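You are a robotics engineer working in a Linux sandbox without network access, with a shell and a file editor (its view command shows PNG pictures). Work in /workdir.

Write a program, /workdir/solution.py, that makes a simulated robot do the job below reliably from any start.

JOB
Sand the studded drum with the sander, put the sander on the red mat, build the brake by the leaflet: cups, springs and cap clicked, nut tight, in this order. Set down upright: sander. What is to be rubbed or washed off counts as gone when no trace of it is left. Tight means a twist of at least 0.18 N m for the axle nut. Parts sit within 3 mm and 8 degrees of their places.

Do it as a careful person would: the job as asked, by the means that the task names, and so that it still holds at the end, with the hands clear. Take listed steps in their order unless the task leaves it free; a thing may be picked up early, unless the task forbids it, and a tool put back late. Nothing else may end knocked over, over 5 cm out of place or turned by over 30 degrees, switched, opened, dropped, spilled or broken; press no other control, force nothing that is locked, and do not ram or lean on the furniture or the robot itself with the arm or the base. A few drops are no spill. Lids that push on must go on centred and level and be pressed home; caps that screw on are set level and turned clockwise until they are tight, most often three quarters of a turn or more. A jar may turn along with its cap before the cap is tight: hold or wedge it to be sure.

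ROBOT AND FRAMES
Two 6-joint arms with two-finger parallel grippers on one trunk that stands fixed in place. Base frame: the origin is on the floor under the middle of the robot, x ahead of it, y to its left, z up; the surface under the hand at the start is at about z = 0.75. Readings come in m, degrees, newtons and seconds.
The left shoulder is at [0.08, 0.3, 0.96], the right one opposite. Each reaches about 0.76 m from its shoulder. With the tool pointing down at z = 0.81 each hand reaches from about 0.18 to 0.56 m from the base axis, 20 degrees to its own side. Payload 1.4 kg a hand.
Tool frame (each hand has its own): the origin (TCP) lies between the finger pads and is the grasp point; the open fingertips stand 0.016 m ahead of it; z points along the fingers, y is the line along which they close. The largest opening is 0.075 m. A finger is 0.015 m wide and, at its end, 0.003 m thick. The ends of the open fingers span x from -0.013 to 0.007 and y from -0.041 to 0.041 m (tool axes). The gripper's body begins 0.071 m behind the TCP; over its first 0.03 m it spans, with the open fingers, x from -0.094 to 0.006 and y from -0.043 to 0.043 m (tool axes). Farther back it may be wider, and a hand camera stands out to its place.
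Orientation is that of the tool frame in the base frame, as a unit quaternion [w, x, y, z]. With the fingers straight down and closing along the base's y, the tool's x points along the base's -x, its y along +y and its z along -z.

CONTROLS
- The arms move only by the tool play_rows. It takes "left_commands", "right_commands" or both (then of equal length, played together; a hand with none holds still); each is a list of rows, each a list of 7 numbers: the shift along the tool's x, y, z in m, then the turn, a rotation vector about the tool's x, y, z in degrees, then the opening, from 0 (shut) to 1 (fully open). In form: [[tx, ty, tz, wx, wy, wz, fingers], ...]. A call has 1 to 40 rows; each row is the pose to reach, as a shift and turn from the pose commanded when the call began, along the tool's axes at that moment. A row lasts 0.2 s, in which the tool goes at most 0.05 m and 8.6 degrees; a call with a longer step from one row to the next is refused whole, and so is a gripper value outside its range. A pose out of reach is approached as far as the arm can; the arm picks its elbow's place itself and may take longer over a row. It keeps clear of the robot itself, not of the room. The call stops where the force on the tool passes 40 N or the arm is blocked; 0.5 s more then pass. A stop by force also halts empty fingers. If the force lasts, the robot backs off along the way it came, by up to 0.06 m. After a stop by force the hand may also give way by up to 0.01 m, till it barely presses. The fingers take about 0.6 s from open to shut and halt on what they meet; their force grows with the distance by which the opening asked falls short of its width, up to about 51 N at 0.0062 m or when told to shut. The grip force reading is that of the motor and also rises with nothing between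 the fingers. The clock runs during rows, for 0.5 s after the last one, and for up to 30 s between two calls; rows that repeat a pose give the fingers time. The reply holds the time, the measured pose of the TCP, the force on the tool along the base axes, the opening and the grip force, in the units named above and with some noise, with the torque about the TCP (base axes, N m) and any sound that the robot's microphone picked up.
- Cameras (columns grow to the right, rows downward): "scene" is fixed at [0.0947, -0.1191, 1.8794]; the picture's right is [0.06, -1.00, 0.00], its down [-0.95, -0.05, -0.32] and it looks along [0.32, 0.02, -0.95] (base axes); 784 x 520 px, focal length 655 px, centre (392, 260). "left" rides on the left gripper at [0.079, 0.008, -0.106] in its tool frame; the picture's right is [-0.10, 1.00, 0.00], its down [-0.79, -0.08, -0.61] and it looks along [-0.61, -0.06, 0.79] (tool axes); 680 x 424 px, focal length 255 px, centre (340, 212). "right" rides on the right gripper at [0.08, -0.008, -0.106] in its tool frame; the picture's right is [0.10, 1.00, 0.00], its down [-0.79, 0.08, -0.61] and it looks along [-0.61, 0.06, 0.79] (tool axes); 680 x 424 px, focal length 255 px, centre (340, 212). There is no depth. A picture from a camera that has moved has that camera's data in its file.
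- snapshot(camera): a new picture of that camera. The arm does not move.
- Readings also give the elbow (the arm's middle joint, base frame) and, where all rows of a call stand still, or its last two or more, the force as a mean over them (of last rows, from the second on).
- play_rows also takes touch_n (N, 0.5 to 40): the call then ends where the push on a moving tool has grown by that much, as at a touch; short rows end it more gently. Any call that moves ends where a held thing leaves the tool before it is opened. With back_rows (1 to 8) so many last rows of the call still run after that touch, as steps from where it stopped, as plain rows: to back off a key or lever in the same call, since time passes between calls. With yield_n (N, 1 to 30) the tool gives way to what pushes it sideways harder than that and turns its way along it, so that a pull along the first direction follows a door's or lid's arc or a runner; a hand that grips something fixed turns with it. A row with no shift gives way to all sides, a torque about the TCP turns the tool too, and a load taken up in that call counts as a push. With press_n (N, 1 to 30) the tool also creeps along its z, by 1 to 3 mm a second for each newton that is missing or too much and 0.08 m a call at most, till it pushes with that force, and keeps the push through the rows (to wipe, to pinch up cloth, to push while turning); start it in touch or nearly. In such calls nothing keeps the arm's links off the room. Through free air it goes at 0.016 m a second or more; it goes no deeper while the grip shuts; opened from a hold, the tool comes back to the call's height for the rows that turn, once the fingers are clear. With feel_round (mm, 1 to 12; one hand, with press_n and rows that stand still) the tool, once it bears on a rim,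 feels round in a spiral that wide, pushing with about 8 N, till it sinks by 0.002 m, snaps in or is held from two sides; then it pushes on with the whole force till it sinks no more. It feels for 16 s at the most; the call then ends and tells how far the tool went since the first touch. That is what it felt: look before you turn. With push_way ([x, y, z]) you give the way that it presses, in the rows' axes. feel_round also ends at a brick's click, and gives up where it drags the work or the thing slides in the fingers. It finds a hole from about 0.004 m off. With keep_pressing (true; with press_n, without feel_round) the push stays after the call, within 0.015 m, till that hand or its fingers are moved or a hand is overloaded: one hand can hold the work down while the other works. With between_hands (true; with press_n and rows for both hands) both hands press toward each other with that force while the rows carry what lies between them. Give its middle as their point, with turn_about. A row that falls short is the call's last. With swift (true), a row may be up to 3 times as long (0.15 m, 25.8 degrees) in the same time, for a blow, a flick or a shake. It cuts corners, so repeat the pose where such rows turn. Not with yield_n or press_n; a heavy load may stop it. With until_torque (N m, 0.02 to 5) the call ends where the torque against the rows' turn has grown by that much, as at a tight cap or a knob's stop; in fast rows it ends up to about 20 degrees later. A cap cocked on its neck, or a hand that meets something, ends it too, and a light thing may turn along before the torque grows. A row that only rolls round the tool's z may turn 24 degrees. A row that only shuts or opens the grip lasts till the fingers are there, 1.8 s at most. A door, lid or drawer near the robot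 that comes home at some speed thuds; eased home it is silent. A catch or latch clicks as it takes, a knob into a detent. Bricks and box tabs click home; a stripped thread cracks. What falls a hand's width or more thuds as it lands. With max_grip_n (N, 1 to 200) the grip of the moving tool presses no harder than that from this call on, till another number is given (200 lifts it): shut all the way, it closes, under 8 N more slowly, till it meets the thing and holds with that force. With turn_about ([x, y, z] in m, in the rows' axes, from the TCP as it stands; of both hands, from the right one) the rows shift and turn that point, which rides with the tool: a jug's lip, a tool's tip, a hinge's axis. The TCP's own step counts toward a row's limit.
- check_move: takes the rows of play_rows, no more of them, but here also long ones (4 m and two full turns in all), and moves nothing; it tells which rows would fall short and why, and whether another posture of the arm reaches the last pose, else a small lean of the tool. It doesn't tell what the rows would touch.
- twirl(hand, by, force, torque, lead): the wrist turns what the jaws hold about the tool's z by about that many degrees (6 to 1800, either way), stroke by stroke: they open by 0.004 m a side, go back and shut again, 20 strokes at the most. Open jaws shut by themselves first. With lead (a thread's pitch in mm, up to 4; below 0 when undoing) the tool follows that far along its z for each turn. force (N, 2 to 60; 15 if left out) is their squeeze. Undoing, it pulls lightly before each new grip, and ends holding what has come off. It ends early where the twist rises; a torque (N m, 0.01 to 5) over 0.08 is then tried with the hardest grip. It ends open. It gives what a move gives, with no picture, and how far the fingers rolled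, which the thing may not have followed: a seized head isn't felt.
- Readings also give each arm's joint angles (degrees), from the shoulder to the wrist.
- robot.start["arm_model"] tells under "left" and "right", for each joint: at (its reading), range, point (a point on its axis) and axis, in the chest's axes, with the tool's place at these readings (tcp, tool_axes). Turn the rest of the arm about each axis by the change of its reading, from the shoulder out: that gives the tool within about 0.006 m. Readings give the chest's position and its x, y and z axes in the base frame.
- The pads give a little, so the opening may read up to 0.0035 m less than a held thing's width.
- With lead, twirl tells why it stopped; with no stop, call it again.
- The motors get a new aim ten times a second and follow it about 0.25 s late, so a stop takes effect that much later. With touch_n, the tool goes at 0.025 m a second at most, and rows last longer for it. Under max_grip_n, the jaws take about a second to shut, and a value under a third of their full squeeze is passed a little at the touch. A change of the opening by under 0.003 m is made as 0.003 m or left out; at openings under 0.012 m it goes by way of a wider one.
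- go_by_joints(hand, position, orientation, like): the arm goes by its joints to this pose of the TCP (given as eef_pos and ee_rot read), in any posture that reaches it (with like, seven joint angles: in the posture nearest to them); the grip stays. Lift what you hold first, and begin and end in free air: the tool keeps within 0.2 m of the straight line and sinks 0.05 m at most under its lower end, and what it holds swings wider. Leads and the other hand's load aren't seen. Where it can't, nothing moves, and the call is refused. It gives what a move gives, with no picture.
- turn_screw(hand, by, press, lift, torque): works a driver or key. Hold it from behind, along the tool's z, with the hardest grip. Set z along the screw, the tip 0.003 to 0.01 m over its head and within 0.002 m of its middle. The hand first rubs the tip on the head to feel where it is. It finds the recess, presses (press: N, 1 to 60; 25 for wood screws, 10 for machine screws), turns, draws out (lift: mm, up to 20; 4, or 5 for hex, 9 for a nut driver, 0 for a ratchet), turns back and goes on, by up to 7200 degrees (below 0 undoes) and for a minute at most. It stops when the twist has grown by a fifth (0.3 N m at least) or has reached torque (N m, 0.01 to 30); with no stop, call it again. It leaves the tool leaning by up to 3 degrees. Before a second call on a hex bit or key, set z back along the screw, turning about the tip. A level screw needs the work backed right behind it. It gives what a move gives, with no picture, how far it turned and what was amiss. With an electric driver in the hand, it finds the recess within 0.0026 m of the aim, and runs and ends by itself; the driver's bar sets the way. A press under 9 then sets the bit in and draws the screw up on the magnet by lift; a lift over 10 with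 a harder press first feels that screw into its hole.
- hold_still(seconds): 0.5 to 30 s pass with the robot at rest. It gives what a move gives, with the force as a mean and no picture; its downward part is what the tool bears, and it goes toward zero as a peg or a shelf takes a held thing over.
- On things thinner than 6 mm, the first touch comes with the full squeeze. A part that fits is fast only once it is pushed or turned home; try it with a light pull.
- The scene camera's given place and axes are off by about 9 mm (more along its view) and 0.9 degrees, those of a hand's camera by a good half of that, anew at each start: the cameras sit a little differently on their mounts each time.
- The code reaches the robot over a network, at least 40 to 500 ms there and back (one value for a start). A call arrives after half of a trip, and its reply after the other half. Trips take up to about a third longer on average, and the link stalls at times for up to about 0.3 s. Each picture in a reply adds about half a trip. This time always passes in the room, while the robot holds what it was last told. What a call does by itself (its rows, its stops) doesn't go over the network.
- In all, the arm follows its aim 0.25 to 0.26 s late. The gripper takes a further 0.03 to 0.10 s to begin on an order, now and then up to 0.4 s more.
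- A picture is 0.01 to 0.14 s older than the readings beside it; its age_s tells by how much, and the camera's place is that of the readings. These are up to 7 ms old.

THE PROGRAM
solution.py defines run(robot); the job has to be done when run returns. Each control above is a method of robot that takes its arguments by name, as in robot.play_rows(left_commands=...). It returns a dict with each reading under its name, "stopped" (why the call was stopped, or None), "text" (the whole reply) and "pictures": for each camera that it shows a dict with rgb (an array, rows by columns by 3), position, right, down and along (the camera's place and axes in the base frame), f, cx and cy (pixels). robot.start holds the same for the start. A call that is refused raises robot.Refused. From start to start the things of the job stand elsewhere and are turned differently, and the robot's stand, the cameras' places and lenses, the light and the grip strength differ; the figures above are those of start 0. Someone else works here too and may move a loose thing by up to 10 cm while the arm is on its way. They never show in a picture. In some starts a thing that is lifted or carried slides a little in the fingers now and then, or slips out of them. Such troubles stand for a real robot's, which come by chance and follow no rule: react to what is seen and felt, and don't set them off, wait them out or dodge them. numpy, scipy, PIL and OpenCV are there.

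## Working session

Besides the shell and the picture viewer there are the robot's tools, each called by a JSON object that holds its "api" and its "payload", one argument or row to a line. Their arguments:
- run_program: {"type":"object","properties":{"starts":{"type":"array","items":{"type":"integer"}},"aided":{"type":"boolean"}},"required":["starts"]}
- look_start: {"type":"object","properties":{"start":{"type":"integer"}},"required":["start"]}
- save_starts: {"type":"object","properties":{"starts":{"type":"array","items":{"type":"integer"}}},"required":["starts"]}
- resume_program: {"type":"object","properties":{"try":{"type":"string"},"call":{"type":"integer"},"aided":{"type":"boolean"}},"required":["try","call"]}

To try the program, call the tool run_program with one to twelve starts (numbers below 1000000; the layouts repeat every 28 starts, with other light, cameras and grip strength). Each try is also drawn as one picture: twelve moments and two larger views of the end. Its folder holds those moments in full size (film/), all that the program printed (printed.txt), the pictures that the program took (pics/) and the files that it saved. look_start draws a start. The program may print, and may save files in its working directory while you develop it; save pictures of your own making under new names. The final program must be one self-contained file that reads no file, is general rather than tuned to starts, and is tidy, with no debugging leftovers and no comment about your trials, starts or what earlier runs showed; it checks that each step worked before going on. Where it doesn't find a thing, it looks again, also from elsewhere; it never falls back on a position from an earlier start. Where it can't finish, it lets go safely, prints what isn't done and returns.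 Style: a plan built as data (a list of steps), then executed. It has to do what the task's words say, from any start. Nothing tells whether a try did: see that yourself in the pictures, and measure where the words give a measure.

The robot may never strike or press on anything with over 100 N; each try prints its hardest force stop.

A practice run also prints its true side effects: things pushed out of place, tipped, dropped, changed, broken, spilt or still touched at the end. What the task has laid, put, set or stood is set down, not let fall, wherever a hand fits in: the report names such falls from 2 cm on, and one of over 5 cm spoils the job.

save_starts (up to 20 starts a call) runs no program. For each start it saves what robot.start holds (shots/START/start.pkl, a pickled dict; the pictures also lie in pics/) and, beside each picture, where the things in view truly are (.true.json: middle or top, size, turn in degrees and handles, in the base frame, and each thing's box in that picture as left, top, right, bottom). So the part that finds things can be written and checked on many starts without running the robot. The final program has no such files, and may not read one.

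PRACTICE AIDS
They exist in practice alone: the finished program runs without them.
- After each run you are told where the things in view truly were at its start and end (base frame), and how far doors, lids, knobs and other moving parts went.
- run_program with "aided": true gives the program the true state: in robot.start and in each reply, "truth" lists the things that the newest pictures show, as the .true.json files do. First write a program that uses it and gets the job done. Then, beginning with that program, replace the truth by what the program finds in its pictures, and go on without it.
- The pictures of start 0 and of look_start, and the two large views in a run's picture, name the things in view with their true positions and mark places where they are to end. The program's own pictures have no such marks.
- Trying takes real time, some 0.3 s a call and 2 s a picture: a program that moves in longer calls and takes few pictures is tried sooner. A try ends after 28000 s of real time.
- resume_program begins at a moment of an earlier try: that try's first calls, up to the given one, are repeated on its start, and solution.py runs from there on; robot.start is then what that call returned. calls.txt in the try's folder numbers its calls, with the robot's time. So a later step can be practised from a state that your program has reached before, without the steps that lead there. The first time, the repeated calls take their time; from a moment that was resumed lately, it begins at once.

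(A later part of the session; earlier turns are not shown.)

```bash
cd /workdir && wc -l src/*.py && cat tmp/harness.py && cat tmp/b && cat tmp/e
```

```text
   130 src/a_base.py
   137 src/b_shape.py
   144 src/c_fit.py
    71 src/d_kin.py
    41 src/dev0.py
    25 src/dev1.py
   139 src/e_belief.py
    67 src/f_parts.py
   305 src/g_hand.py
   160 src/h_room.py
   146 src/i_kinds.py
   153 src/j_cell.py
   151 src/k_route.py
   348 src/l_moves.py
   104 src/m_sand.py
   276 src/n_drum.py
    79 src/o_nut.py
   192 src/p_find.py
   199 src/q_survey.py
   256 src/r_job.py
  3123 total
from types import SimpleNamespace as NS
import pickle as _pk, time as _time, traceback as _tb
np.set_printoptions(precision=2,suppress=True,linewidth=200)
class Rec:
    """logs all calls"""
    def __init__(s,robot):
        s._r=robot; s.start=robot.start; s.Refused=robot.Refused; s.f=open('calls.pkl','wb'); s.n=0; s.truth=robot.start.get('truth'); s.note('start',{},robot.start)
    def note(s,name,kw,r=None):
        if isinstance(r,dict) and r.get('pictures'):
            r=dict(r); r['pictures']={k:{**{a:b for a,b in v.items() if a!='rgb'},'png':cv2.imencode('.png',v['rgb'])[1]} for k,v in r['pictures'].items()}
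        _pk.dump((name,kw,r),s.f); s.f.flush()
    def __getattr__(s,name):
        fn=getattr(s._r,name)
        def call(**kw):
            s.n+=1
            try: r=fn(**kw)
            except s.Refused as e: s.note(name,kw,str(e)); raise
            s.note(name,kw,r)
            if r.get('truth'): s.truth=r['truth']
            if r.get('heard'): LOG('HEARD',r['heard'])
            return r
        return call
TRUTH=True
_DBG=dict(n=0,robot=None,pics=True)
def LOG(*a):
    print(f"[{_DBG['robot'].n}]",*[f'{x:.1f}' if isinstance(x,float) else x.round(1) if isinstance(x,np.ndarray) else x for x in a],file=_DBG['log'],flush=True)
def DEBUG(cell,hand,pic,things,fit,good):
    n=_DBG['robot'].n
    LOG('look',hand.side[0],*[f'{t.kind.name}:{s:.2f}/{c}' for t,s,c in zip(things,fit.scores,fit.counts)],f'f{min(fit.scores[-2:]):.2f} s{fit.surprise:.1f}','' if good else 'BAD')
    eye=inv(hand.camera(fit.mean)[0]); items=[(s.shape,eye@s.frame(fit.mean)[0]) for s in [t.sight for t in things]+hand.sights]
    faces=np.concatenate([apply(p,s.faces) for s,p in items]); px=[]
    for s,p in items[:len(things)]:
        P=apply(p,s.points[s.edges(inv(p)[:3,3])]); P=P[P[:,2]>10]; px.append(pic.project(P[~hidden(P,faces,2.5)]))
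    if TRUTH: LOG('   T',*[(t['name'][:6],(np.array(t['centre'])*1000-BENCH).astype(int).tolist(),t['yaw'],t['tilt']) for t in _DBG['robot'].truth or [] if 'centre' in t and any(th.kind.name.split()[-1] in t['name'] and np.linalg.norm(np.array(t['centre'])*1000-BENCH-apply(th.pose,th.kind.middle))<30 for th in things if th.kind is not PLATE)])
    _DBG['robot'].note('overlay',dict(n=n,px=px,good=good,side=hand.side,names=[t.kind.name for t in things]))
def WHERE(): return ' '.join(f'{f.name}:{f.lineno}' for f in _tb.extract_tb(__import__('sys').exc_info()[2])[2:])
def TT(th):
    if not TRUTH: return ''
    c=apply(th.pose,th.kind.middle); L=[(np.linalg.norm(np.array(t['centre'])*1000-BENCH-c),t) for t in _DBG['robot'].truth or [] if 'centre' in t and th.kind.name.split()[-1] in t['name']]
    if not L: return ''
    t=min(L,key=lambda a:a[0])[1]; return f"T{(np.array(t['centre'])*1000-BENCH).round().astype(int).tolist()}/{t['yaw']:.0f}/{t['tilt']}"
def start_dev(robot):
    robot=Rec(robot); _DBG['robot']=robot; _DBG['log']=open('log.txt','w'); return robot
def truth_pose(t):
    key='centre' if 'centre' in t else 'top'; p=np.array(t[key])*1000-BENCH; n=t['name']; T=shift(p[0],p[1],0)@rz(t['yaw'])
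    if n=='relined shoe':
        T=shift(z=14)@T@rx(t['tilt'])@rz(90)@shift(.8,39,0)
        return (LEFT_SHOE,T@rx(180)) if t['tilt']>90 else (RIGHT_SHOE,T)
    if n=='return spring': return SPRING,(shift(z=16.2)@T if t['tilt']<30 else shift(z=5.3)@T@shift(y=-3.8)@rx(72))
    K={'hold-down cup':CUP,'wheel bearing':BEARING,'spacer tube':SPACER,'axle washer':WASHER,'axle nut':NUT,'dust cap':CAP,'sander':SANDER,'studded drum':DRUM,'wheel cylinder':CYLINDER,'red mat':MAT}.get(n)
    return K,(shift(z=12)@T if K is WASHER else T)
def save_state(cell,name):
    r=cell.robot
    for h in cell.hands+[cell.watcher]: h.robot=None
    cell.robot=None
    class P(_pk.Pickler):
        def persistent_id(s,o):
            if isinstance(o,Seat): return ('S',next(k for k,s in enumerate(PLAN) if s.seat is o))
            if isinstance(o,Grasp):
                for k,v in list(globals().items()):
                    if isinstance(v,Kind) and k.isupper():
                        for i,g in enumerate(v.grasps):
                            if g is o: return ('G',k,i)
            if isinstance(o,Kind): return ('K',next(k for k,v in globals().items() if v is o and k.isupper()))
            if isinstance(o,type) and o.__name__ in globals() and globals()[o.__name__] is o and o.__module__==Kind.__module__: return ('K',o.__name__)
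    with open(f'state_{r.n+_DBG["n"]}.pkl','wb') as f: P(f).dump(cell)
    cell.robot=r
    for h in cell.hands+[cell.watcher]: h.robot=r
    LOG('saved',name,r.n+_DBG['n'])
def load_state(robot,path):
    class U(_pk.Unpickler):
        def persistent_load(s,p): return PLAN[p[1]].seat if p[0]=='S' else globals()[p[1]].grasps[p[2]] if p[0]=='G' else globals()[p[1]]
    cell=U(open(path,'rb')).load(); cell.robot=robot
    if not hasattr(cell,'lost'): cell.lost=set()
    if not hasattr(cell,'watcher'): cell.watcher=Watcher(NS(start=_pk.load(open('/workdir/shots/'+path.split('_start')[1].split('/')[0]+'/start.pkl','rb'))),cell.belief)
    for h in cell.hands+[cell.watcher]: h.robot=robot
    return cell
def first(cell,K): return next(t for t in cell.things if t.kind is K and t.holder is None)
#!/bin/bash
# tmp/b upto [run n]...
cd /workdir; U=$1; shift; R=""; while [ -n "$2" ]; do R="$R('$1',$2),"; shift; shift; done; echo "UPTO=$U; RESUME=[$R]" > tmp/par.py; tmp/build.sh tmp/run17.py tmp/par.py; python tmp/final.py tmp/fin.py; python tmp/lint.py tmp/fin.py
#!/bin/bash
cd /workdir; export OMP_NUM_THREADS=1; (echo "import sys; sys.path.insert(0,'/workdir/tmp')"; echo "from ed import *"; cat) | python -
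```

```bash
cd /workdir && cat src/r_job.py
```

```text
# ---------------------------------------------------------------------------------------------
# The steps of the job. Each can be begun again after a mishap, and checks its own result.
# ---------------------------------------------------------------------------------------------

JUST_SEATED = np.array([1.0, 1.0, 1.5, 1.5, 1.5, 1.5])


def sand_drum(cell):
    drum, rusty, tried = cell.the(DRUM), EIGHTHS, {angle: [] for angle in EIGHTHS}
    outward = heading(drum.pose[:3, 3] - shoulder(nearer_hand(cell, drum).side))
    hand = fetch(cell, cell.the(SANDER), shift(*drum.pose[:2, 3], 100) @ rz(outward) @ spins(4), 10).hand
    for _ in range(6):
        rusty = rusty_ones(cell, hand, drum, rusty)
        if not len(rusty):
            return
        for angle in rusty:
            with contextlib.suppress(NoWay):
                rub(cell, hand, drum, angle, tried[angle])
    raise Failed("some rust is left on the drum")


def put_sander_on_mat(cell):
    sander, mat = cell.the(SANDER), cell.the(MAT)
    leg = fetch(cell, sander, mat.pose @ shift(z=5) @ spins(24))
    set_down(cell, leg.hand, leg.target)
    if np.linalg.norm((sander.pose - mat.pose)[:2, 3]) > 15:
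        raise Failed("the sander is not on the mat")


def seated_pose(cell, seat):
    """Of a seat's poses, the one nearest to its thing."""
    return min(seat.poses, key=functools.partial(twist, inv(cell.plate.pose) @ cell.fitted[seat].pose))


def off_seat(cell, seat, pressed):
    """How far a fitted thing is from its seat, as a share of what is allowed; before it is pressed it may sit higher."""
    thing, pose = cell.fitted[seat], cell.plate.pose @ seated_pose(cell, seat)
    off = apply(thing.pose, thing.kind.middle) - apply(pose, thing.kind.middle)
    tilt = lean(inv(pose) @ thing.pose) / (30 if thing.kind is SPRING else 8 if pressed else 15)
    LOG("sits", off, lean(inv(pose) @ thing.pose), TT(thing))
    return max(tilt, np.linalg.norm(off) / 2.9 if pressed else max(np.hypot(*off[:2]) / 3.5, abs(off[2]) / (seat.entry + 1)))


def check_seat(cell, hand, seat, pressed=True):
    """Makes sure that a thing is in its seat; where one picture leaves doubt, others are taken from other sides."""
    thing = cell.fitted[seat]
    things = list(dict.fromkeys([*cell.marks, thing]))
    if cell.look(hand, things) and off_seat(cell, seat, pressed) < (0.7 if pressed else 1):
        return
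    thing.loosen(ASTRAY)
    sightings = 0
    for _, pose in itertools.islice(outlooks(cell, hand, apply(thing.pose, thing.kind.middle)), 3):
        cell.travel(hand, pose)
        sightings += cell.look(hand, things)
    if sightings < 2 or off_seat(cell, seat, pressed) >= 1:
        del cell.fitted[seat]
        if sightings < 2:
            raise Lost(thing, "is not in its seat")
        if thing.kind is CYLINDER:
            put_aside(cell, thing)
        raise Failed(f"the {thing.kind.name} sat askew")


def insert(cell, seat):
    """Brings a loose part to its seat and lets it go there; gives the hand that did it."""
    loose = [thing for thing in cell.things if thing.kind is seat.kind and thing not in cell.fitted.values()]
    thing = min(loose, key=lambda thing: (not thing.holder, np.linalg.norm((thing.pose - cell.the(DRUM).pose)[:2, 3])))
    leg = fetch(cell, thing, cell.plate.pose @ seat.poses, seat.entry + seat.clear)
    hand, goal, clicks = leg.hand, inv(cell.plate.pose) @ leg.target, leg.hand.clicks
    Insertion(cell, thing, seat, goal, leg.grasp.above).run()
    centred = np.hypot(*apply(leg.grasp.pose, GRIP_POINT)[:2]) < 9
    if seat.forces and centred and hand.clicks == clicks and not (seat.clicks and leg.grasp.above):
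        bear_down(hand, seat.forces[:3])
    if hand.clicks > clicks:
        cell.clicked.add(thing)
    height = (inv(cell.plate.pose @ goal) @ thing.pose)[2, 3]
    let_go(hand, seat.spare)
    cell.fitted[seat] = thing
    thing.put(goal, JUST_SEATED + [0, 0, max(height, 0), 5 * (seat.kind is SPRING), 0, 0], cell.plate)
    cell.back_off(hand, 40)
    return hand


def press_home(cell, hand, seat):
    """Presses a thing till it clicks or, if it is not made to click, till it is seen to be home."""
    thing = cell.fitted[seat]
    for count, allowed in enumerate((0, 0.55, 0.55, 0.7, 0.9)):
        if thing in cell.clicked:
            cell.look(hand, [*cell.marks, thing])
            return
        check_seat(cell, hand, seat, False)
        if not seat.clicks and off_seat(cell, seat, True) < allowed:
            return
        if count < 4:
            clicks = sum(each.clicks for each in cell.hands)
            hand = press(cell, thing, seat.forces)
            play = [0, 0, 0, 5 * (seat.kind is SPRING), 0, 0] if seat.clicks else [0, 0, 1.5, 2, 2, 0]
            thing.put(seated_pose(cell, seat), JUST_SEATED + play, cell.plate)
            if sum(each.clicks for each in cell.hands) > clicks:
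                cell.clicked.add(thing)
    raise Failed(f"the {thing.kind.name} does not go home")


def fit(cell, seat):
    hand = insert(cell, seat) if seat not in cell.fitted else nearer_hand(cell, cell.plate)
    (press_home if seat.forces else check_seat)(cell, hand, seat)


def bring_drum_near(cell, drum):
    goal = lifting_place(cell, drum)
    for thing, gap in in_the_way(cell, drum, goal[None, :2, 3]).items():
        if gap[0] < 10 and thing.kind in MOVABLE:
            put_aside(cell, thing, lambda spot: path_gaps(drum, goal[None, :2, 3], spot[None])[0] > 55)
    slide_drum(cell, drum, goal)


def fit_drum(cell, seat):
    drum = cell.the(DRUM)
    for _ in range(4):
        plan = carry_plan(cell, drum, drum.pose @ DRUM.turns, np.zeros(4))
        if plan:
            break
        bring_drum_near(cell, drum)
    else:
        raise Failed("the drum cannot be brought within reach of both hands")
    place, grasps, goal = plan
    goal = inv(cell.plate.pose) @ goal
    try:
        yoke = take_drum(cell, drum, place, grasps)
        yoke.bear((5, 9, 11))
        yoke.settle(shift(z=25) @ yoke.place, (8, 6, 2), 10)
        Lowering(cell, drum, seat, goal).run()
        yoke.bear((7, 3, 0))
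    except Failed:
        leave_drum(cell, drum, shift(*drum.pose[:2, 3]) @ rz(heading(drum.pose[:3, 0])), None, JUST_FOUND)
        raise
    turned = rz(heading((inv(cell.plate.pose @ goal) @ drum.pose)[:3, 0]))
    leave_drum(cell, drum, goal @ turned, cell.plate, [0.5, 0.5, 1.5, 0.3, 0.3, 3])
    cell.fitted[seat] = drum
    cell.look(cell.hands[0], [drum])
    check_seat(cell, cell.hands[1], seat)


def tighten_nut(cell):
    tighten(cell, cell.the(NUT))


# ---------------------------------------------------------------------------------------------
# The plan, and its execution.
# ---------------------------------------------------------------------------------------------

ANY_WAY, ACROSS = spins(24), rz([90, -90])
CLICK = {"forces": (14, 20, 25, 30), "clicks": True}


@dataclass
class Step:
    words: str
    action: object
    seat: Seat = None

    def do(self, cell):
        self.action(cell, *[self.seat] if self.seat else [])


PLAN = [
    Step("find the things", survey),
    Step("sand the drum", sand_drum),
    Step("put the sander on the red mat", put_sander_on_mat),
    Step("set the wheel cylinder in its pocket", fit, Seat(CYLINDER, shift(POCKET, 0, DECK) @ ACROSS, 4.2)),
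    *(Step(f"lay the {kind.name} on its pins", fit, Seat(kind, shift(z=SHOE_WEB)[None], 11, point=(0, side * HOLD_DOWN[1], 0)))
      for kind, side in ((RIGHT_SHOE, -1), (LEFT_SHOE, 1))),
    *(Step(f"click the {name} cup on", fit, Seat(CUP, shift(0, side * HOLD_DOWN[1], SHOE_WEB + 2.1) @ ANY_WAY, 7.8, slack=4, **CLICK))
      for name, side in (("right", -1), ("left", 1))),
    *(Step(f"click the {name} spring in", fit,
           Seat(SPRING, shift(side * SPRING_HOLE[0], 0, SHOE_WEB + 7.3) @ ACROSS, 7.5, point=(0, 0, -13), slack=4, **CLICK))
      for name, side in (("far", 1), ("near", -1))),
    Step("slide the inner bearing down the spindle", fit, Seat(BEARING, shift(z=COLLAR_TOP) @ ANY_WAY, SHOULDER_TOP - COLLAR_TOP, 32)),
    Step("slide the spacer down the spindle", fit, Seat(SPACER, shift(z=COLLAR_TOP + 12) @ ANY_WAY, SHOULDER_TOP - COLLAR_TOP - 12, 32)),
    Step("lower the drum over the shoes", fit_drum, Seat(DRUM, shift(z=DRUM_FOOT) @ ANY_WAY, 44, 85, (0, 0, 40))),
    Step("press the outer bearing into the hub", fit,
         Seat(BEARING, shift(z=127) @ ANY_WAY, 11.5, 32, bite=1.7, forces=(10, 18, 25, 29, 29), spare=8)),
    Step("lay the washer on", fit, Seat(WASHER, shift(z=139) @ ANY_WAY, 17.4, 15, spare=8)),
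    Step("set the nut on the spindle", fit, Seat(NUT, shift(z=NUT_START) @ ANY_WAY, 5.4, spare=8)),
    Step("tighten the nut", tighten_nut),
    Step("click the cap on", fit, Seat(CAP, shift(z=133) @ ANY_WAY, 6, 35, spare=8, **CLICK)),
]
ATTEMPTS = 14


def free_hands(cell):
    for hand in cell.hands:
        if not hand.parked:
            hand.weight *= bool(hand.held)
            hand.relax()
            if not hand.held and hand.jaws == 0:
                hand.play([hand.aim], hand.opening + 10)
            cell.back_off(hand, 40)


def empty_hands(cell):
    for hand in cell.hands:
        if hand.held:
            put_aside(cell, hand.held)


def recover(cell, failure):
    """Frees the hands, finds what was lost, sets down what is held and sets up what has tipped over."""
    free_hands(cell)
    for thing in list(cell.lost):
        find_again(cell, thing)
        cell.lost.remove(thing)
    if not isinstance(failure, Lost):
        empty_hands(cell)
    for thing in cell.things:
        if thing.kind in TIPPED:
            empty_hands(cell)
            stand_up(cell, thing)


def carry_out(cell, step):
    """Does a step, beginning it again after a mishap; raises Failed if it cannot be done."""
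    failure = None
    for _ in range(ATTEMPTS):
        try:
            if failure:
                recover(cell, failure)
            return step.do(cell)
        except Failed as error:
            failure = error
            print(f"{step.words}: {failure}")
            LOG("FAILED", step.words, failure, WHERE())
            if isinstance(failure, Hopeless):
                break
            if isinstance(failure, Lost):
                cell.lost.add(failure.thing)
    raise failure


def run(robot):
    cell = Cell(robot)
    for number, step in enumerate(PLAN):
        try:
            carry_out(cell, step)
        except Failed:
            with contextlib.suppress(Failed):
                free_hands(cell)
                empty_hands(cell)
            print("Not done:", "; ".join(step.words for step in PLAN[number:]))
            break
    else:
        print("The job is done.")
    with contextlib.suppress(Failed):
        cell.park_all()
```

```bash
cd /workdir && cat src/e_belief.py src/d_kin.py
```

```text
# ---------------------------------------------------------------------------------------------
# Belief: one Gaussian over the arms' errors and the things' poses, sharpened by every picture.
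# A frame is a function of the unknowns; it gives a pose and that pose's motion for each unknown.
# ---------------------------------------------------------------------------------------------


class Belief:
    def __init__(self):
        self.mean, self.cov, self.blocks = np.zeros(0), np.zeros((0, 0)), {}

    def reset(self, key, sigma, mean=0.0):
        """Forgets a block of unknowns, or makes a new one."""
        if key not in self.blocks:
            self.blocks[key] = slice(len(self.mean), len(self.mean) + len(sigma))
            self.mean, self.cov = np.pad(self.mean, (0, len(sigma))), np.pad(self.cov, (0, len(sigma)))
        self.fade(key, np.zeros(len(sigma)), sigma)
        self.mean[self.blocks[key]] = mean

    def fade(self, key, kept, sigma):
        """Keeps a share of each unknown of a block and adds fresh doubt."""
        block = self.blocks[key]
        self.mean[block] *= kept
        self.cov[block] *= np.reshape(kept, (-1, 1))
        self.cov[:, block] *= kept
        self.cov[block, block] += np.diag(np.square(sigma))

    def stepped(self, x, key, pose, pivot, outer=None):
        """The frame at a pose within an outer one, moved by a block's step along and about a pivot's axes."""
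        block = self.blocks[key]
        parent, motion = outer(x) if outer else (np.eye(4), np.zeros((6, len(x))))
        motion[:, block] += adjoint(parent @ pivot @ shift(*x[block][:3]))
        return parent @ pivot @ step_pose(x[block]) @ inv(pivot) @ pose, motion

    def slid(self, picture, camera, sight, reach):
        """The unknowns, changed so that a sight lies where its whole outline fits best, within a reach in pixels."""
        (pose,), chain = self.relative(self.mean, camera, [sight])
        outline = Outline(picture, sight.shape, pose)
        slopes = outline.slopes(pose) @ chain
        offsets = outline.across @ outline.slide(reach)[0]
        return self.mean + self.cov @ np.linalg.solve(slopes.T @ slopes @ self.cov + 30 * np.eye(len(self.mean)), slopes.T @ offsets)

    def fit(self, picture, camera, sights, hiders=NO_FACES, reach=0, spreads=SPREADS):
        """The belief as it would be after laying the sights on the picture."""
        x = self.slid(picture, camera, sights[0], reach) if reach else self.mean.copy()
        size = 7 * len(sights)
        doubt = np.diag(np.concatenate([sight.doubt for sight in sights]) ** 2)
        extra = np.zeros(size)
        for spread in spreads:
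            poses, chain = self.relative(x, camera, sights)
            faces = [apply(pose, sight.shape.faces) for sight, pose in zip(sights, poses)]
            fixed = apply(inv(camera(self.mean)[0]), hiders)
            outlines = [Outline(picture, sight.shape, pose, np.concatenate([fixed] + faces[:k] + faces[k + 1:]))
                        .search(2 * spread + 1) for k, (sight, pose) in enumerate(zip(sights, poses))]
            prior = chain @ self.cov @ chain.T + doubt
            origin = chain @ (x - self.mean)
            all_slopes = [outline.slopes(pose) for outline, pose in zip(outlines, poses)]
            for _ in range(4):
                steps = chain @ (x - self.mean) + extra
                weight, pull, scores = np.zeros((size, size)), np.zeros(size), []
                for k, (outline, slopes) in enumerate(zip(outlines, all_slopes)):
                    block = slice(7 * k, 7 * k + 7)
                    gaps = slopes @ (steps - origin)[block]
                    targets, weights = outline.targets(gaps, spread)
                    scores.append(weights.sum() / max(len(gaps), 1))
                    weights = weights / (1 + spread) ** 2 * 2
                    weight[block, block] = slopes.T @ (slopes * weights[:, None])
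                    pull[block] = slopes.T @ (weights * (targets - gaps))
                gain = np.linalg.inv(np.eye(size) + weight @ prior)
                drive = gain @ (pull + weight @ steps)
                x, extra = self.mean + self.cov @ chain.T @ drive, doubt @ drive
        linked = self.cov @ chain.T
        cov = self.cov - linked @ gain @ weight @ linked.T
        return Fit(x, (cov + cov.T) / 2, scores, [len(outline.index) for outline in outlines],
                   float(np.sqrt(drive @ prior @ drive)))

    @staticmethod
    def relative(x, camera, sights):
        eye, eye_motion = camera(x)
        poses, chain = [], np.zeros((len(sights), 7, len(x)))
        for k, sight in enumerate(sights):
            pose, motion = sight.frame(x)
            poses.append(inv(eye) @ pose)
            chain[k, :6] = adjoint(inv(pose)) @ (motion - eye_motion)
        return poses, chain.reshape(-1, len(x))

    def accept(self, fit):
        self.mean, self.cov = fit.mean, fit.cov


@dataclass
class Fit:
    mean: np.ndarray
    cov: np.ndarray
    scores: list      # for each sight, the share of its edge samples that met an edge
    counts: list      # for each sight, the number of its edge samples in view
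    surprise: float   # how far the unknowns moved, in standard deviations


@dataclass
class Sight:
    """A shape that rides on a frame."""
    shape: Shape
    frame: object

    @property
    def doubt(self):
        """The error of the model itself, as a step and as a swell of the outline in pixels."""
        reach = np.ptp(self.shape.points, axis=0).max() / 2
        return np.r_[[0.12] * 3, [np.degrees(0.12 / reach)] * 3, 0.25]


class Thing:
    """A thing of some kind; it stands on the bench or rides on a holder (a hand or another thing)."""

    def __init__(self, belief, kind, pose, sigma):
        self.belief, self.kind = belief, kind
        self.put(pose, sigma)

    def put(self, pose, sigma, holder=None, pivot=None):
        """Starts afresh from a pose within the holder, with doubts along and about a pivot's axes."""
        self.base, self.holder = pose, holder
        self.pivot = shift(*apply(pose, self.kind.middle)) if pivot is None else pivot
        self.belief.reset(self, sigma)

    def loosen(self, sigma):
        self.belief.fade(self, np.ones(6), sigma)

    def frame(self, x):
        return self.belief.stepped(x, self, self.base, self.pivot, self.holder and self.holder.frame)

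    @property
    def pose(self):
        return self.frame(self.belief.mean)[0]

    @property
    def sight(self):
        return Sight(self.kind.shape, self.frame)



# ---------------------------------------------------------------------------------------------
# The arms' kinematics. Joints: base, shoulder, elbow, wrist pitch, wrist swing, roll.
# ---------------------------------------------------------------------------------------------

SIDES = {"left": 1, "right": -1}
UPPER_ARM, FOREARM, FOREARM_BEND, WRIST = 264.0, 252.3, 13.78, 74.0
TCP_FROM_WRIST = np.array([44.0, 0.0, 166.4])
LINK_MASSES = {1: (1.2, (0, 0, 132)), 2: (0.8, (0, 0, 130)), 3: (0.4, (-20, 0, 50)), 4: (0.4, (0, 0, 20)),
               5: (0.7, (10, 0, 80))}


def shoulder(side):
    return np.array([60.0, 300.0 * SIDES[side], 210.0])


def link_poses(side, joints):
    """The poses of the six links, each with its origin on its joint's axis, and of the tool."""
    s, joints = SIDES[side], np.moveaxis(joints, -1, 0)
    steps = (shift(*shoulder(side)) @ rz(-s * joints[0]), shift(20) @ ry(joints[1]),
             shift(z=UPPER_ARM) @ ry(joints[2] - FOREARM_BEND), shift(z=FOREARM) @ ry(joints[3] + FOREARM_BEND),
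             shift(z=WRIST) @ rx(s * (90 - joints[4])), rz(-s * joints[5]), shift(*TCP_FROM_WRIST))
    return list(itertools.accumulate(steps, np.matmul))


def forward(side, joints):
    return link_poses(side, joints)[-1]


def inverse(side, pose):
    """The joint angles for one or many poses of the tool, elbow up; NaN where the arm is too short."""
    s = SIDES[side]
    x, y, z = np.moveaxis(pose[..., :3, 3] - pose[..., :3, :3] @ TCP_FROM_WRIST - shoulder(side), -1, 0)
    base = angle_of(x, y)
    local = rz(-base) @ pose
    pitch = angle_of(local[..., 2, 2], local[..., 0, 2]) % 360
    local = ry(-pitch) @ local
    swing = angle_of(local[..., 2, 2], -local[..., 1, 2])
    local = rx(-swing) @ local
    roll = angle_of(local[..., 0, 0], local[..., 1, 0])
    out = np.hypot(x, y) - 20 - WRIST * np.sin(np.radians(pitch))
    up = z - WRIST * np.cos(np.radians(pitch))
    cosine = (out ** 2 + up ** 2 - UPPER_ARM ** 2 - FOREARM ** 2) / (2 * UPPER_ARM * FOREARM)
    bend = np.arccos(np.where(np.abs(cosine) <= 1, cosine, np.nan))
    upper = angle_of(up, out) - angle_of(UPPER_ARM + FOREARM * cosine, FOREARM * np.sin(bend))
    elbow = np.degrees(bend) + FOREARM_BEND
    return np.stack([-s * base, upper, elbow, pitch - upper - elbow, 90 - s * swing, -s * roll], -1)


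def screws(side, links):
    """Columns: the motion, in the base's axes, for one degree of each joint."""
    s = SIDES[side]
    axes = np.array([link[:3, k] * sign for link, k, sign in zip(links, (2, 1, 1, 1, 0, 2), (-s, 1, 1, 1, -s, -s))])
    return np.c_[np.radians(np.cross([link[:3, 3] for link in links[:6]], axes)), axes].T


def joint_torques(side, joints, force, point, torque=(0.0, 0.0, 0.0)):
    """What a force (N) at a point of the tool and a torque (N m) come to at the joints."""
    moment = np.cross(point, force) / 1000 + torque
    return screws(side, link_poses(side, joints)).T @ np.r_[np.degrees(force) / 1000, moment]


def weight_torques(side, joints):
    links = link_poses(side, joints)
    motions, torques = screws(side, links), np.zeros(6)
    for k, (mass, centre) in LINK_MASSES.items():
        force = -9.81 * mass * UP
        torques[:k + 1] += motions[:, :k + 1].T @ np.r_[np.degrees(force), np.cross(apply(links[k], centre), force)] / 1000
    return torques
```

```bash
cd /workdir && cat src/g_hand.py
```

```text
# ---------------------------------------------------------------------------------------------
# A hand: where it truly is, and how its soft, sticky joints are brought to a pose.
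# ---------------------------------------------------------------------------------------------

FULL_OPENING = 75.0
JOINT_RANGE = np.array([[-140, -80, 24, -84, 8, -114], [80, 112, 170, 84, 172, 114]])
USUAL_TORQUES = np.array([0, 9, 5, 0.7, 0, 0])
PLAY = 0.18
ERROR_SIGMA = np.array([[1.0, 0.8, 0.8, 2.2, 1.8, 2.2],       # of the joints' zeros
                        [0.0, 0.03, 0.04, 0.15, 0.15, 0.2],   # of their bend under 1 N m
                        [0.04, 0.03, 0.02, 0.02, 0.04, 0.04]])  # of their backlash
ERROR_MEAN = np.array([[0.0] * 6, [0.0, 0.045, 0.03, 0.6, 0.7, 0.3], [0.16, 0.04, 0.0, 0.0, 0.07, 0.06]])
WOBBLE = np.array([0.05, 0.04, 0.05, 0.12, 0.12, 0.12])

# z; x of the edge on the camera's side and of the far edge; y of the inner and the outer face
FINGER_SECTIONS = [(-49, 6.3, -67.1, 3.1, 23.4), (-39, 6.3, -56.2, 2.6, 19.3), (-27, 6.3, -44.4, 2.0, 14.3),
                   (-15, 6.3, -33.5, 1.5, 9.0), (-3, 6.2, -23.1, 0.95, 6.0), (7, 6.2, -14.6, 0.5, 4.5),
                   (14, 6.2, -8.6, 0.2, 3.2), (16, 5.5, -6.2, 0.3, 2.9), (17, 4.2, -4.1, 0.6, 2.3)]
FINGERS = {s: loft([[(x, s * y, z) for x, y in [(far, inner), (near, inner), (near, outer), (far, outer)][::s]]
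                    for z, near, far, inner, outer in FINGER_SECTIONS], BLACK, ends=(0, 1)) for s in (1, -1)}
PALM = (prism(box(-95, 8, -66, 66), -84, -49, BLACK) + prism(box(-85, -10, -34, 34), -250, -84, BLACK)).faces
STALK = (prism(box(0, 70, -10, 10), -126, -102, BLACK) + prism(box(62, 104, -32, 32), -134, -92, BLACK)).faces
BEAM = prism(ring(48, 6), -0.15, 1.15, BLACK).faces


def read_pose(reply, side):
    pose = shift(*np.array(reply[f"{side}_eef_pos"]) * 1000 - BENCH)
    pose[:3, :3] = Rotation.from_quat(np.roll(reply[f"{side}_ee_rot"], -1)).as_matrix()
    return pose


class Gripper:
    """Where a hand, its fingers and its camera truly are, given the readings."""

    def __init__(self, belief, side, start):
        self.belief, self.side = belief, side
        self.mount = inv(read_pose(start, side)) @ Picture(start["pictures"][side]).told
        self.joints = np.delete(start[f"{side}_joint angles"], 2)
        self.slack = np.zeros(6)
        belief.reset((side, "errors"), ERROR_SIGMA.ravel(), ERROR_MEAN.ravel())
        belief.reset((side, "wobble"), WOBBLE)
        belief.reset((side, "foot"), [4.0, 3.0, 2.0, 0.3, 0.5, 0.0])
        belief.reset((side, "mount"), [4.5, 3.5, 4.5, 0.3, 0.3, 0.3])
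        belief.reset((side, "jaws"), [0.2])
        self.opening = FULL_OPENING
        self.weight, self.bears = 0.0, np.zeros(3)   # of the load, and where on the tool it hangs
        self.push = np.zeros(3)                      # the force that the tool is to put on what it touches
        self.read(start)

    def read(self, reply, way=()):
        """Takes in a reply; way: joint angles that the arm has passed since the last one."""
        joints = inverse(self.side, read_pose(reply, self.side))
        told = np.delete(reply[f"{self.side}_joint angles"], 2)
        if not np.abs(joints - told).max() < 0.5:
            joints = told
        steps = np.diff([self.joints, *way, joints], axis=0)
        for step in steps:
            self.slack = np.clip(self.slack + step / PLAY, -1, 1)
        kept = np.exp(-np.abs(steps).sum(0) / 12)
        self.belief.fade((self.side, "wobble"), kept, WOBBLE * np.sqrt(1 - kept ** 2))
        opening = reply[f"{self.side}_opening"] * 1000
        if opening != self.opening:
            self.belief.reset((self.side, "jaws"), [0.1 if opening > FULL_OPENING - 0.5 else 0.4 if opening else 3.0])
        self.joints, self.opening = joints, opening
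        self.force = np.array(reply[f"{self.side}_ft_force"])
        self.torque = np.array(reply[f"{self.side}_wrist_torque"])
        self.terms = self.error_terms(joints, self.slack)

    def burden(self, joints):
        """The torques on the joints from the load and from the push."""
        point = apply(forward(self.side, joints), self.bears)
        return joint_torques(self.side, joints, -self.weight * UP - self.push, point)

    def error_terms(self, joints, slack):
        torques = weight_torques(self.side, joints) + self.burden(joints) - USUAL_TORQUES
        return np.hstack([np.eye(6), np.diag(torques), -np.diag(slack)])

    def error(self, x):
        blocks = self.belief.blocks
        return self.terms @ x[blocks[self.side, "errors"]] + x[blocks[self.side, "wobble"]]

    def frame(self, x):
        links = link_poses(self.side, self.joints + self.error(x))
        motion, turns = np.zeros((6, len(x))), screws(self.side, links)
        motion[:, self.belief.blocks[self.side, "errors"]] = turns @ self.terms
        motion[:, self.belief.blocks[self.side, "wobble"]] = turns
        motion[:, self.belief.blocks[self.side, "foot"]] = adjoint(shift(*shoulder(self.side)))
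        return self.foot(x) @ links[-1], motion

    def foot(self, x):
        place = shift(*shoulder(self.side))
        return place @ step_pose(x[self.belief.blocks[self.side, "foot"]]) @ inv(place)

    def camera(self, x):
        return self.belief.stepped(x, (self.side, "mount"), self.mount, shift(*self.mount[:3, 3]), self.frame)

    def finger(self, sign, x):
        (pose, motion), block = self.frame(x), self.belief.blocks[self.side, "jaws"]
        motion[:3, block] = sign * pose[:3, 1:2] / 2
        return pose @ shift(y=sign * (self.opening + x[block][0]) / 2), motion

    @property
    def pose(self):
        return self.frame(self.belief.mean)[0]

    @property
    def eye(self):
        return self.camera(self.belief.mean)[0]

    @property
    def body(self):
        return apply(self.pose, PALM)

    @property
    def fingers(self):
        return np.concatenate([apply(sight.frame(self.belief.mean)[0], sight.shape.faces) for sight in self.sights])

    @property
    def solid(self):
        """All of the hand and the arm that may hide things from another camera."""
        joints = [link[:3, 3] for link in link_poses(self.side, self.joints)[1:5]]
        arm = [apply(along(*pair), BEAM * [1, 1, np.linalg.norm(pair[1] - pair[0])]) for pair in itertools.pairwise(joints)]
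        return np.concatenate([self.body, apply(self.pose, STALK), self.fingers, *arm])

    @property
    def sights(self):
        return [Sight(shape, functools.partial(self.finger, sign)) for sign, shape in FINGERS.items()]


ROWS_PER_CALL, ROW_SHIFT, ROW_TURN = 40, 42.0, 7.5
FRICTION = np.array([0.3, 0.9, 0.6, 0.55, 0.5, 0.45])           # how far each joint trails its aim
STIFFNESS = np.array([1.4, 1.4, 1.4, 0.175, 0.175, 0.175])       # N m for each degree that it trails


class Failed(Exception):
    """A step did not work."""


class Lost(Failed):
    """A thing is not where it was thought to be."""

    def __init__(self, thing, words="is not where it should be"):
        super().__init__(f"the {thing.kind.name} {words}")
        self.thing = thing


class Hopeless(Failed):
    """It is of no use to try the step again."""


class NoWay(Failed):
    """A hand has not moved, as there is no free way."""


def between(first, second, share):
    """The pose that is a share of the way from one pose to another."""
    return first @ step_pose(share * pose_step(inv(first) @ second))


def row_count(first, second, pace):
    step = pose_step(inv(first) @ second)
    return max(np.linalg.norm(step[:3]) / min(pace, ROW_SHIFT), np.linalg.norm(step[3:]) / ROW_TURN)


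class Hand(Gripper):
    stays = False   # where it is, while the other one moves

    def __init__(self, robot, belief, side):
        super().__init__(belief, side, robot.start)
        self.robot, self.aim, self.jaws, self.synced = robot, self.joints.copy(), FULL_OPENING, False
        self.ahead, self.bias = np.zeros(6), np.zeros(6)
        self.held, self.grasp, self.parked, self.clicks = None, None, False, 0
        self.shunned = []   # poses at which something has not worked

    def joints_for(self, pose):
        """The readings at which the tool is truly at a pose."""
        joints = inverse(self.side, inv(self.foot(self.belief.mean)) @ pose)
        if np.isnan(joints).any():
            raise Failed(f"the {self.side} arm is too short")
        errors = self.belief.mean[self.belief.blocks[self.side, "errors"]]
        return joints - self.error(self.belief.mean) - (self.error_terms(joints, self.slack) - self.terms) @ errors

    def play(self, aims, jaws=None, **options):
        """Sends joint aims as rows, and tells why the robot stopped, if it did."""
        self.jaws = self.jaws if jaws is None else float(np.clip(jaws, 0, FULL_OPENING))
        rows, stride = [], 3.0 if options.get("swift") else 1.05
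        for last, aim in zip([self.aim, *aims], aims):
            count = int(row_count(forward(self.side, last), forward(self.side, aim), ROW_SHIFT) / stride) + 1
            rows += list(np.linspace(last, aim, count + 1)[1:])
        for first in range(0, len(rows), ROWS_PER_CALL):
            batch = np.clip(rows[first:first + ROWS_PER_CALL], JOINT_RANGE[0] - 4, JOINT_RANGE[1] + 3)
            origin = inv(forward(self.side, self.aim))
            commands = [[*pose_step(origin @ forward(self.side, aim)) / [1e3, 1e3, 1e3, 1, 1, 1], self.jaws / FULL_OPENING]
                        for aim in batch]
            reply = self.call(self.robot.play_rows, **{f"{self.side}_commands": np.array(commands).tolist()}, **options)
            way = list(itertools.accumulate(batch, lambda q, aim: np.clip(q, aim - FRICTION, aim + FRICTION),
                                            initial=self.joints))
            self.read(reply, way if not reply["stopped"] and np.abs(batch - self.aim).max() > 4 else ())
            self.aim = batch[-1]
            trouble = reply["stopped"] or next((reply[key] for key in reply if "out of reach" in key), None)
            if trouble:
                self.aim, self.synced = self.joints.copy(), False
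            self.check_hold()
            if trouble:
                return trouble
        return None

    def call(self, control, **arguments):
        try:
            self.reply = control(**arguments)
        except self.robot.Refused as refusal:
            raise Failed(f"the {self.side} arm refused a move: {refusal}") from None
        self.clicks += "snap" in str(self.reply.get("heard"))
        return self.reply

    def check_hold(self):
        if self.held and (self.opening < max(self.grasp.width - 7, self.grasp.width / 3) or "left the tool" in str(self.reply["stopped"])):
            thing, self.held = self.held, None
            raise Lost(thing)

    def jump(self, aim):
        """Gives the robot a joint aim outright, and tells why it stopped, if it did."""
        pose = forward(self.side, aim)
        quaternion = np.roll(Rotation.from_matrix(pose[:3, :3]).as_quat(), 1)
        try:
            self.read(self.call(self.robot.go_by_joints, hand=self.side, position=((pose[:3, 3] + BENCH) / 1000).tolist(),
                                orientation=quaternion.tolist(), like=np.insert(aim, 2, 0).tolist()))
        except Failed:
            return self.read(self.call(self.robot.hold_still, seconds=0.5)) if self.stays else self.play([aim])
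        self.synced = not self.reply["stopped"]
        self.aim = aim if self.synced else self.joints.copy()
        self.check_hold()
        return self.reply["stopped"]

    def relax(self):
        """Stops pushing, and stays where it is."""
        self.push = np.zeros(3)
        self.follow([self.joints])

    def sync(self):
        """In free air: the robot's own aim is unknown after a stop."""
        if not self.synced:
            self.jump(self.aim)

    @property
    def friction(self):
        """The shoulder sticks the more, the more it bears."""
        return FRICTION + 0.06 * (weight_torques(self.side, self.joints)[1] - 8.5) * np.eye(6)[1]

    def lead(self, way):
        """Aims that draw the joints along a way: each runs ahead by its friction and by its burden."""
        aims, friction = [], self.friction
        for last, joints in zip([self.joints, *way], way):
            self.ahead = np.clip(self.ahead + 6 * (joints - last), -friction, friction)
            aims.append(joints + self.ahead + self.bias - self.burden(joints) / STIFFNESS)
        return aims

    def follow(self, way, jaws=None, **options):
        return self.play(self.lead(way), jaws, **options)

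    def line(self, goal, pace=ROW_SHIFT, start=None):
        """The joint readings along a straight line to a pose."""
        start = self.pose if start is None else start
        count = max(1, int(np.ceil(row_count(start, goal, pace))))
        return [self.joints_for(between(start, goal, k / count)) for k in range(1, count + 1)]

    def go(self, goal, pace=ROW_SHIFT, jaws=None, **options):
        return self.follow(self.line(goal, pace), jaws, **options)

    def settle(self, goal, point=(0, 0, 0), tolerance=(1.0, 1.0), tries=6):
        """Brings a point of the tool to where a pose has it, within tolerances sideways and in height."""
        bias = self.bias
        for attempt in range(tries + 1):
            miss = apply(goal, point) - apply(self.pose, point)
            off = max(np.hypot(*miss[:2]) / tolerance[0], abs(miss[2]) / tolerance[1])
            if off < 1 or attempt == tries:
                self.bias = self.bias if off < 2.5 else bias   # else it was not friction that held it up
                return off
            self.play([self.nudge(self.joints_for(goal))])

    def nudge(self, target):
        """The aim that works the joints, which have stuck short of a target, on towards it."""
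        error, friction = target - self.joints, self.friction
        self.ahead = np.clip(np.where(error * self.ahead < 0, 0.4 * self.ahead, self.ahead) + 3 * error, -friction, friction)
        self.bias = np.clip(self.bias + np.where(np.abs(self.ahead) == friction, 0.3 * error.clip(-1, 1), 0), -1.2, 1.2)
        return target + self.ahead + self.bias - self.burden(target) / STIFFNESS

    @property
    def points(self):
        """Points all over the hand and the forearm."""
        elbow, wrist, swing = (link[:3, 3] for link in link_poses(self.side, self.joints)[2:5])
        centres = np.r_[apply(self.pose, HAND_BALLS[:, :3]), np.linspace(elbow, wrist, 8), [swing]]
        radii = np.r_[HAND_BALLS[:, 3], [ARM_RADIUS] * 9]
        skin = centres[:, None] + radii[:, None, None] * ALL_ROUND
        return np.r_[skin.reshape(-1, 3), apply(self.pose, finger_points(self.opening))]

    def snapshot(self):
        return Picture(self.robot.snapshot(camera=self.side)["pictures"][self.side])


def tool_pose(position, yaw, pitch, roll=0.0):
    """The fingers point down, then are raised by pitch towards the heading yaw."""
    return shift(*position) @ rz(yaw) @ ry(180 - pitch) @ rz(roll)
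```

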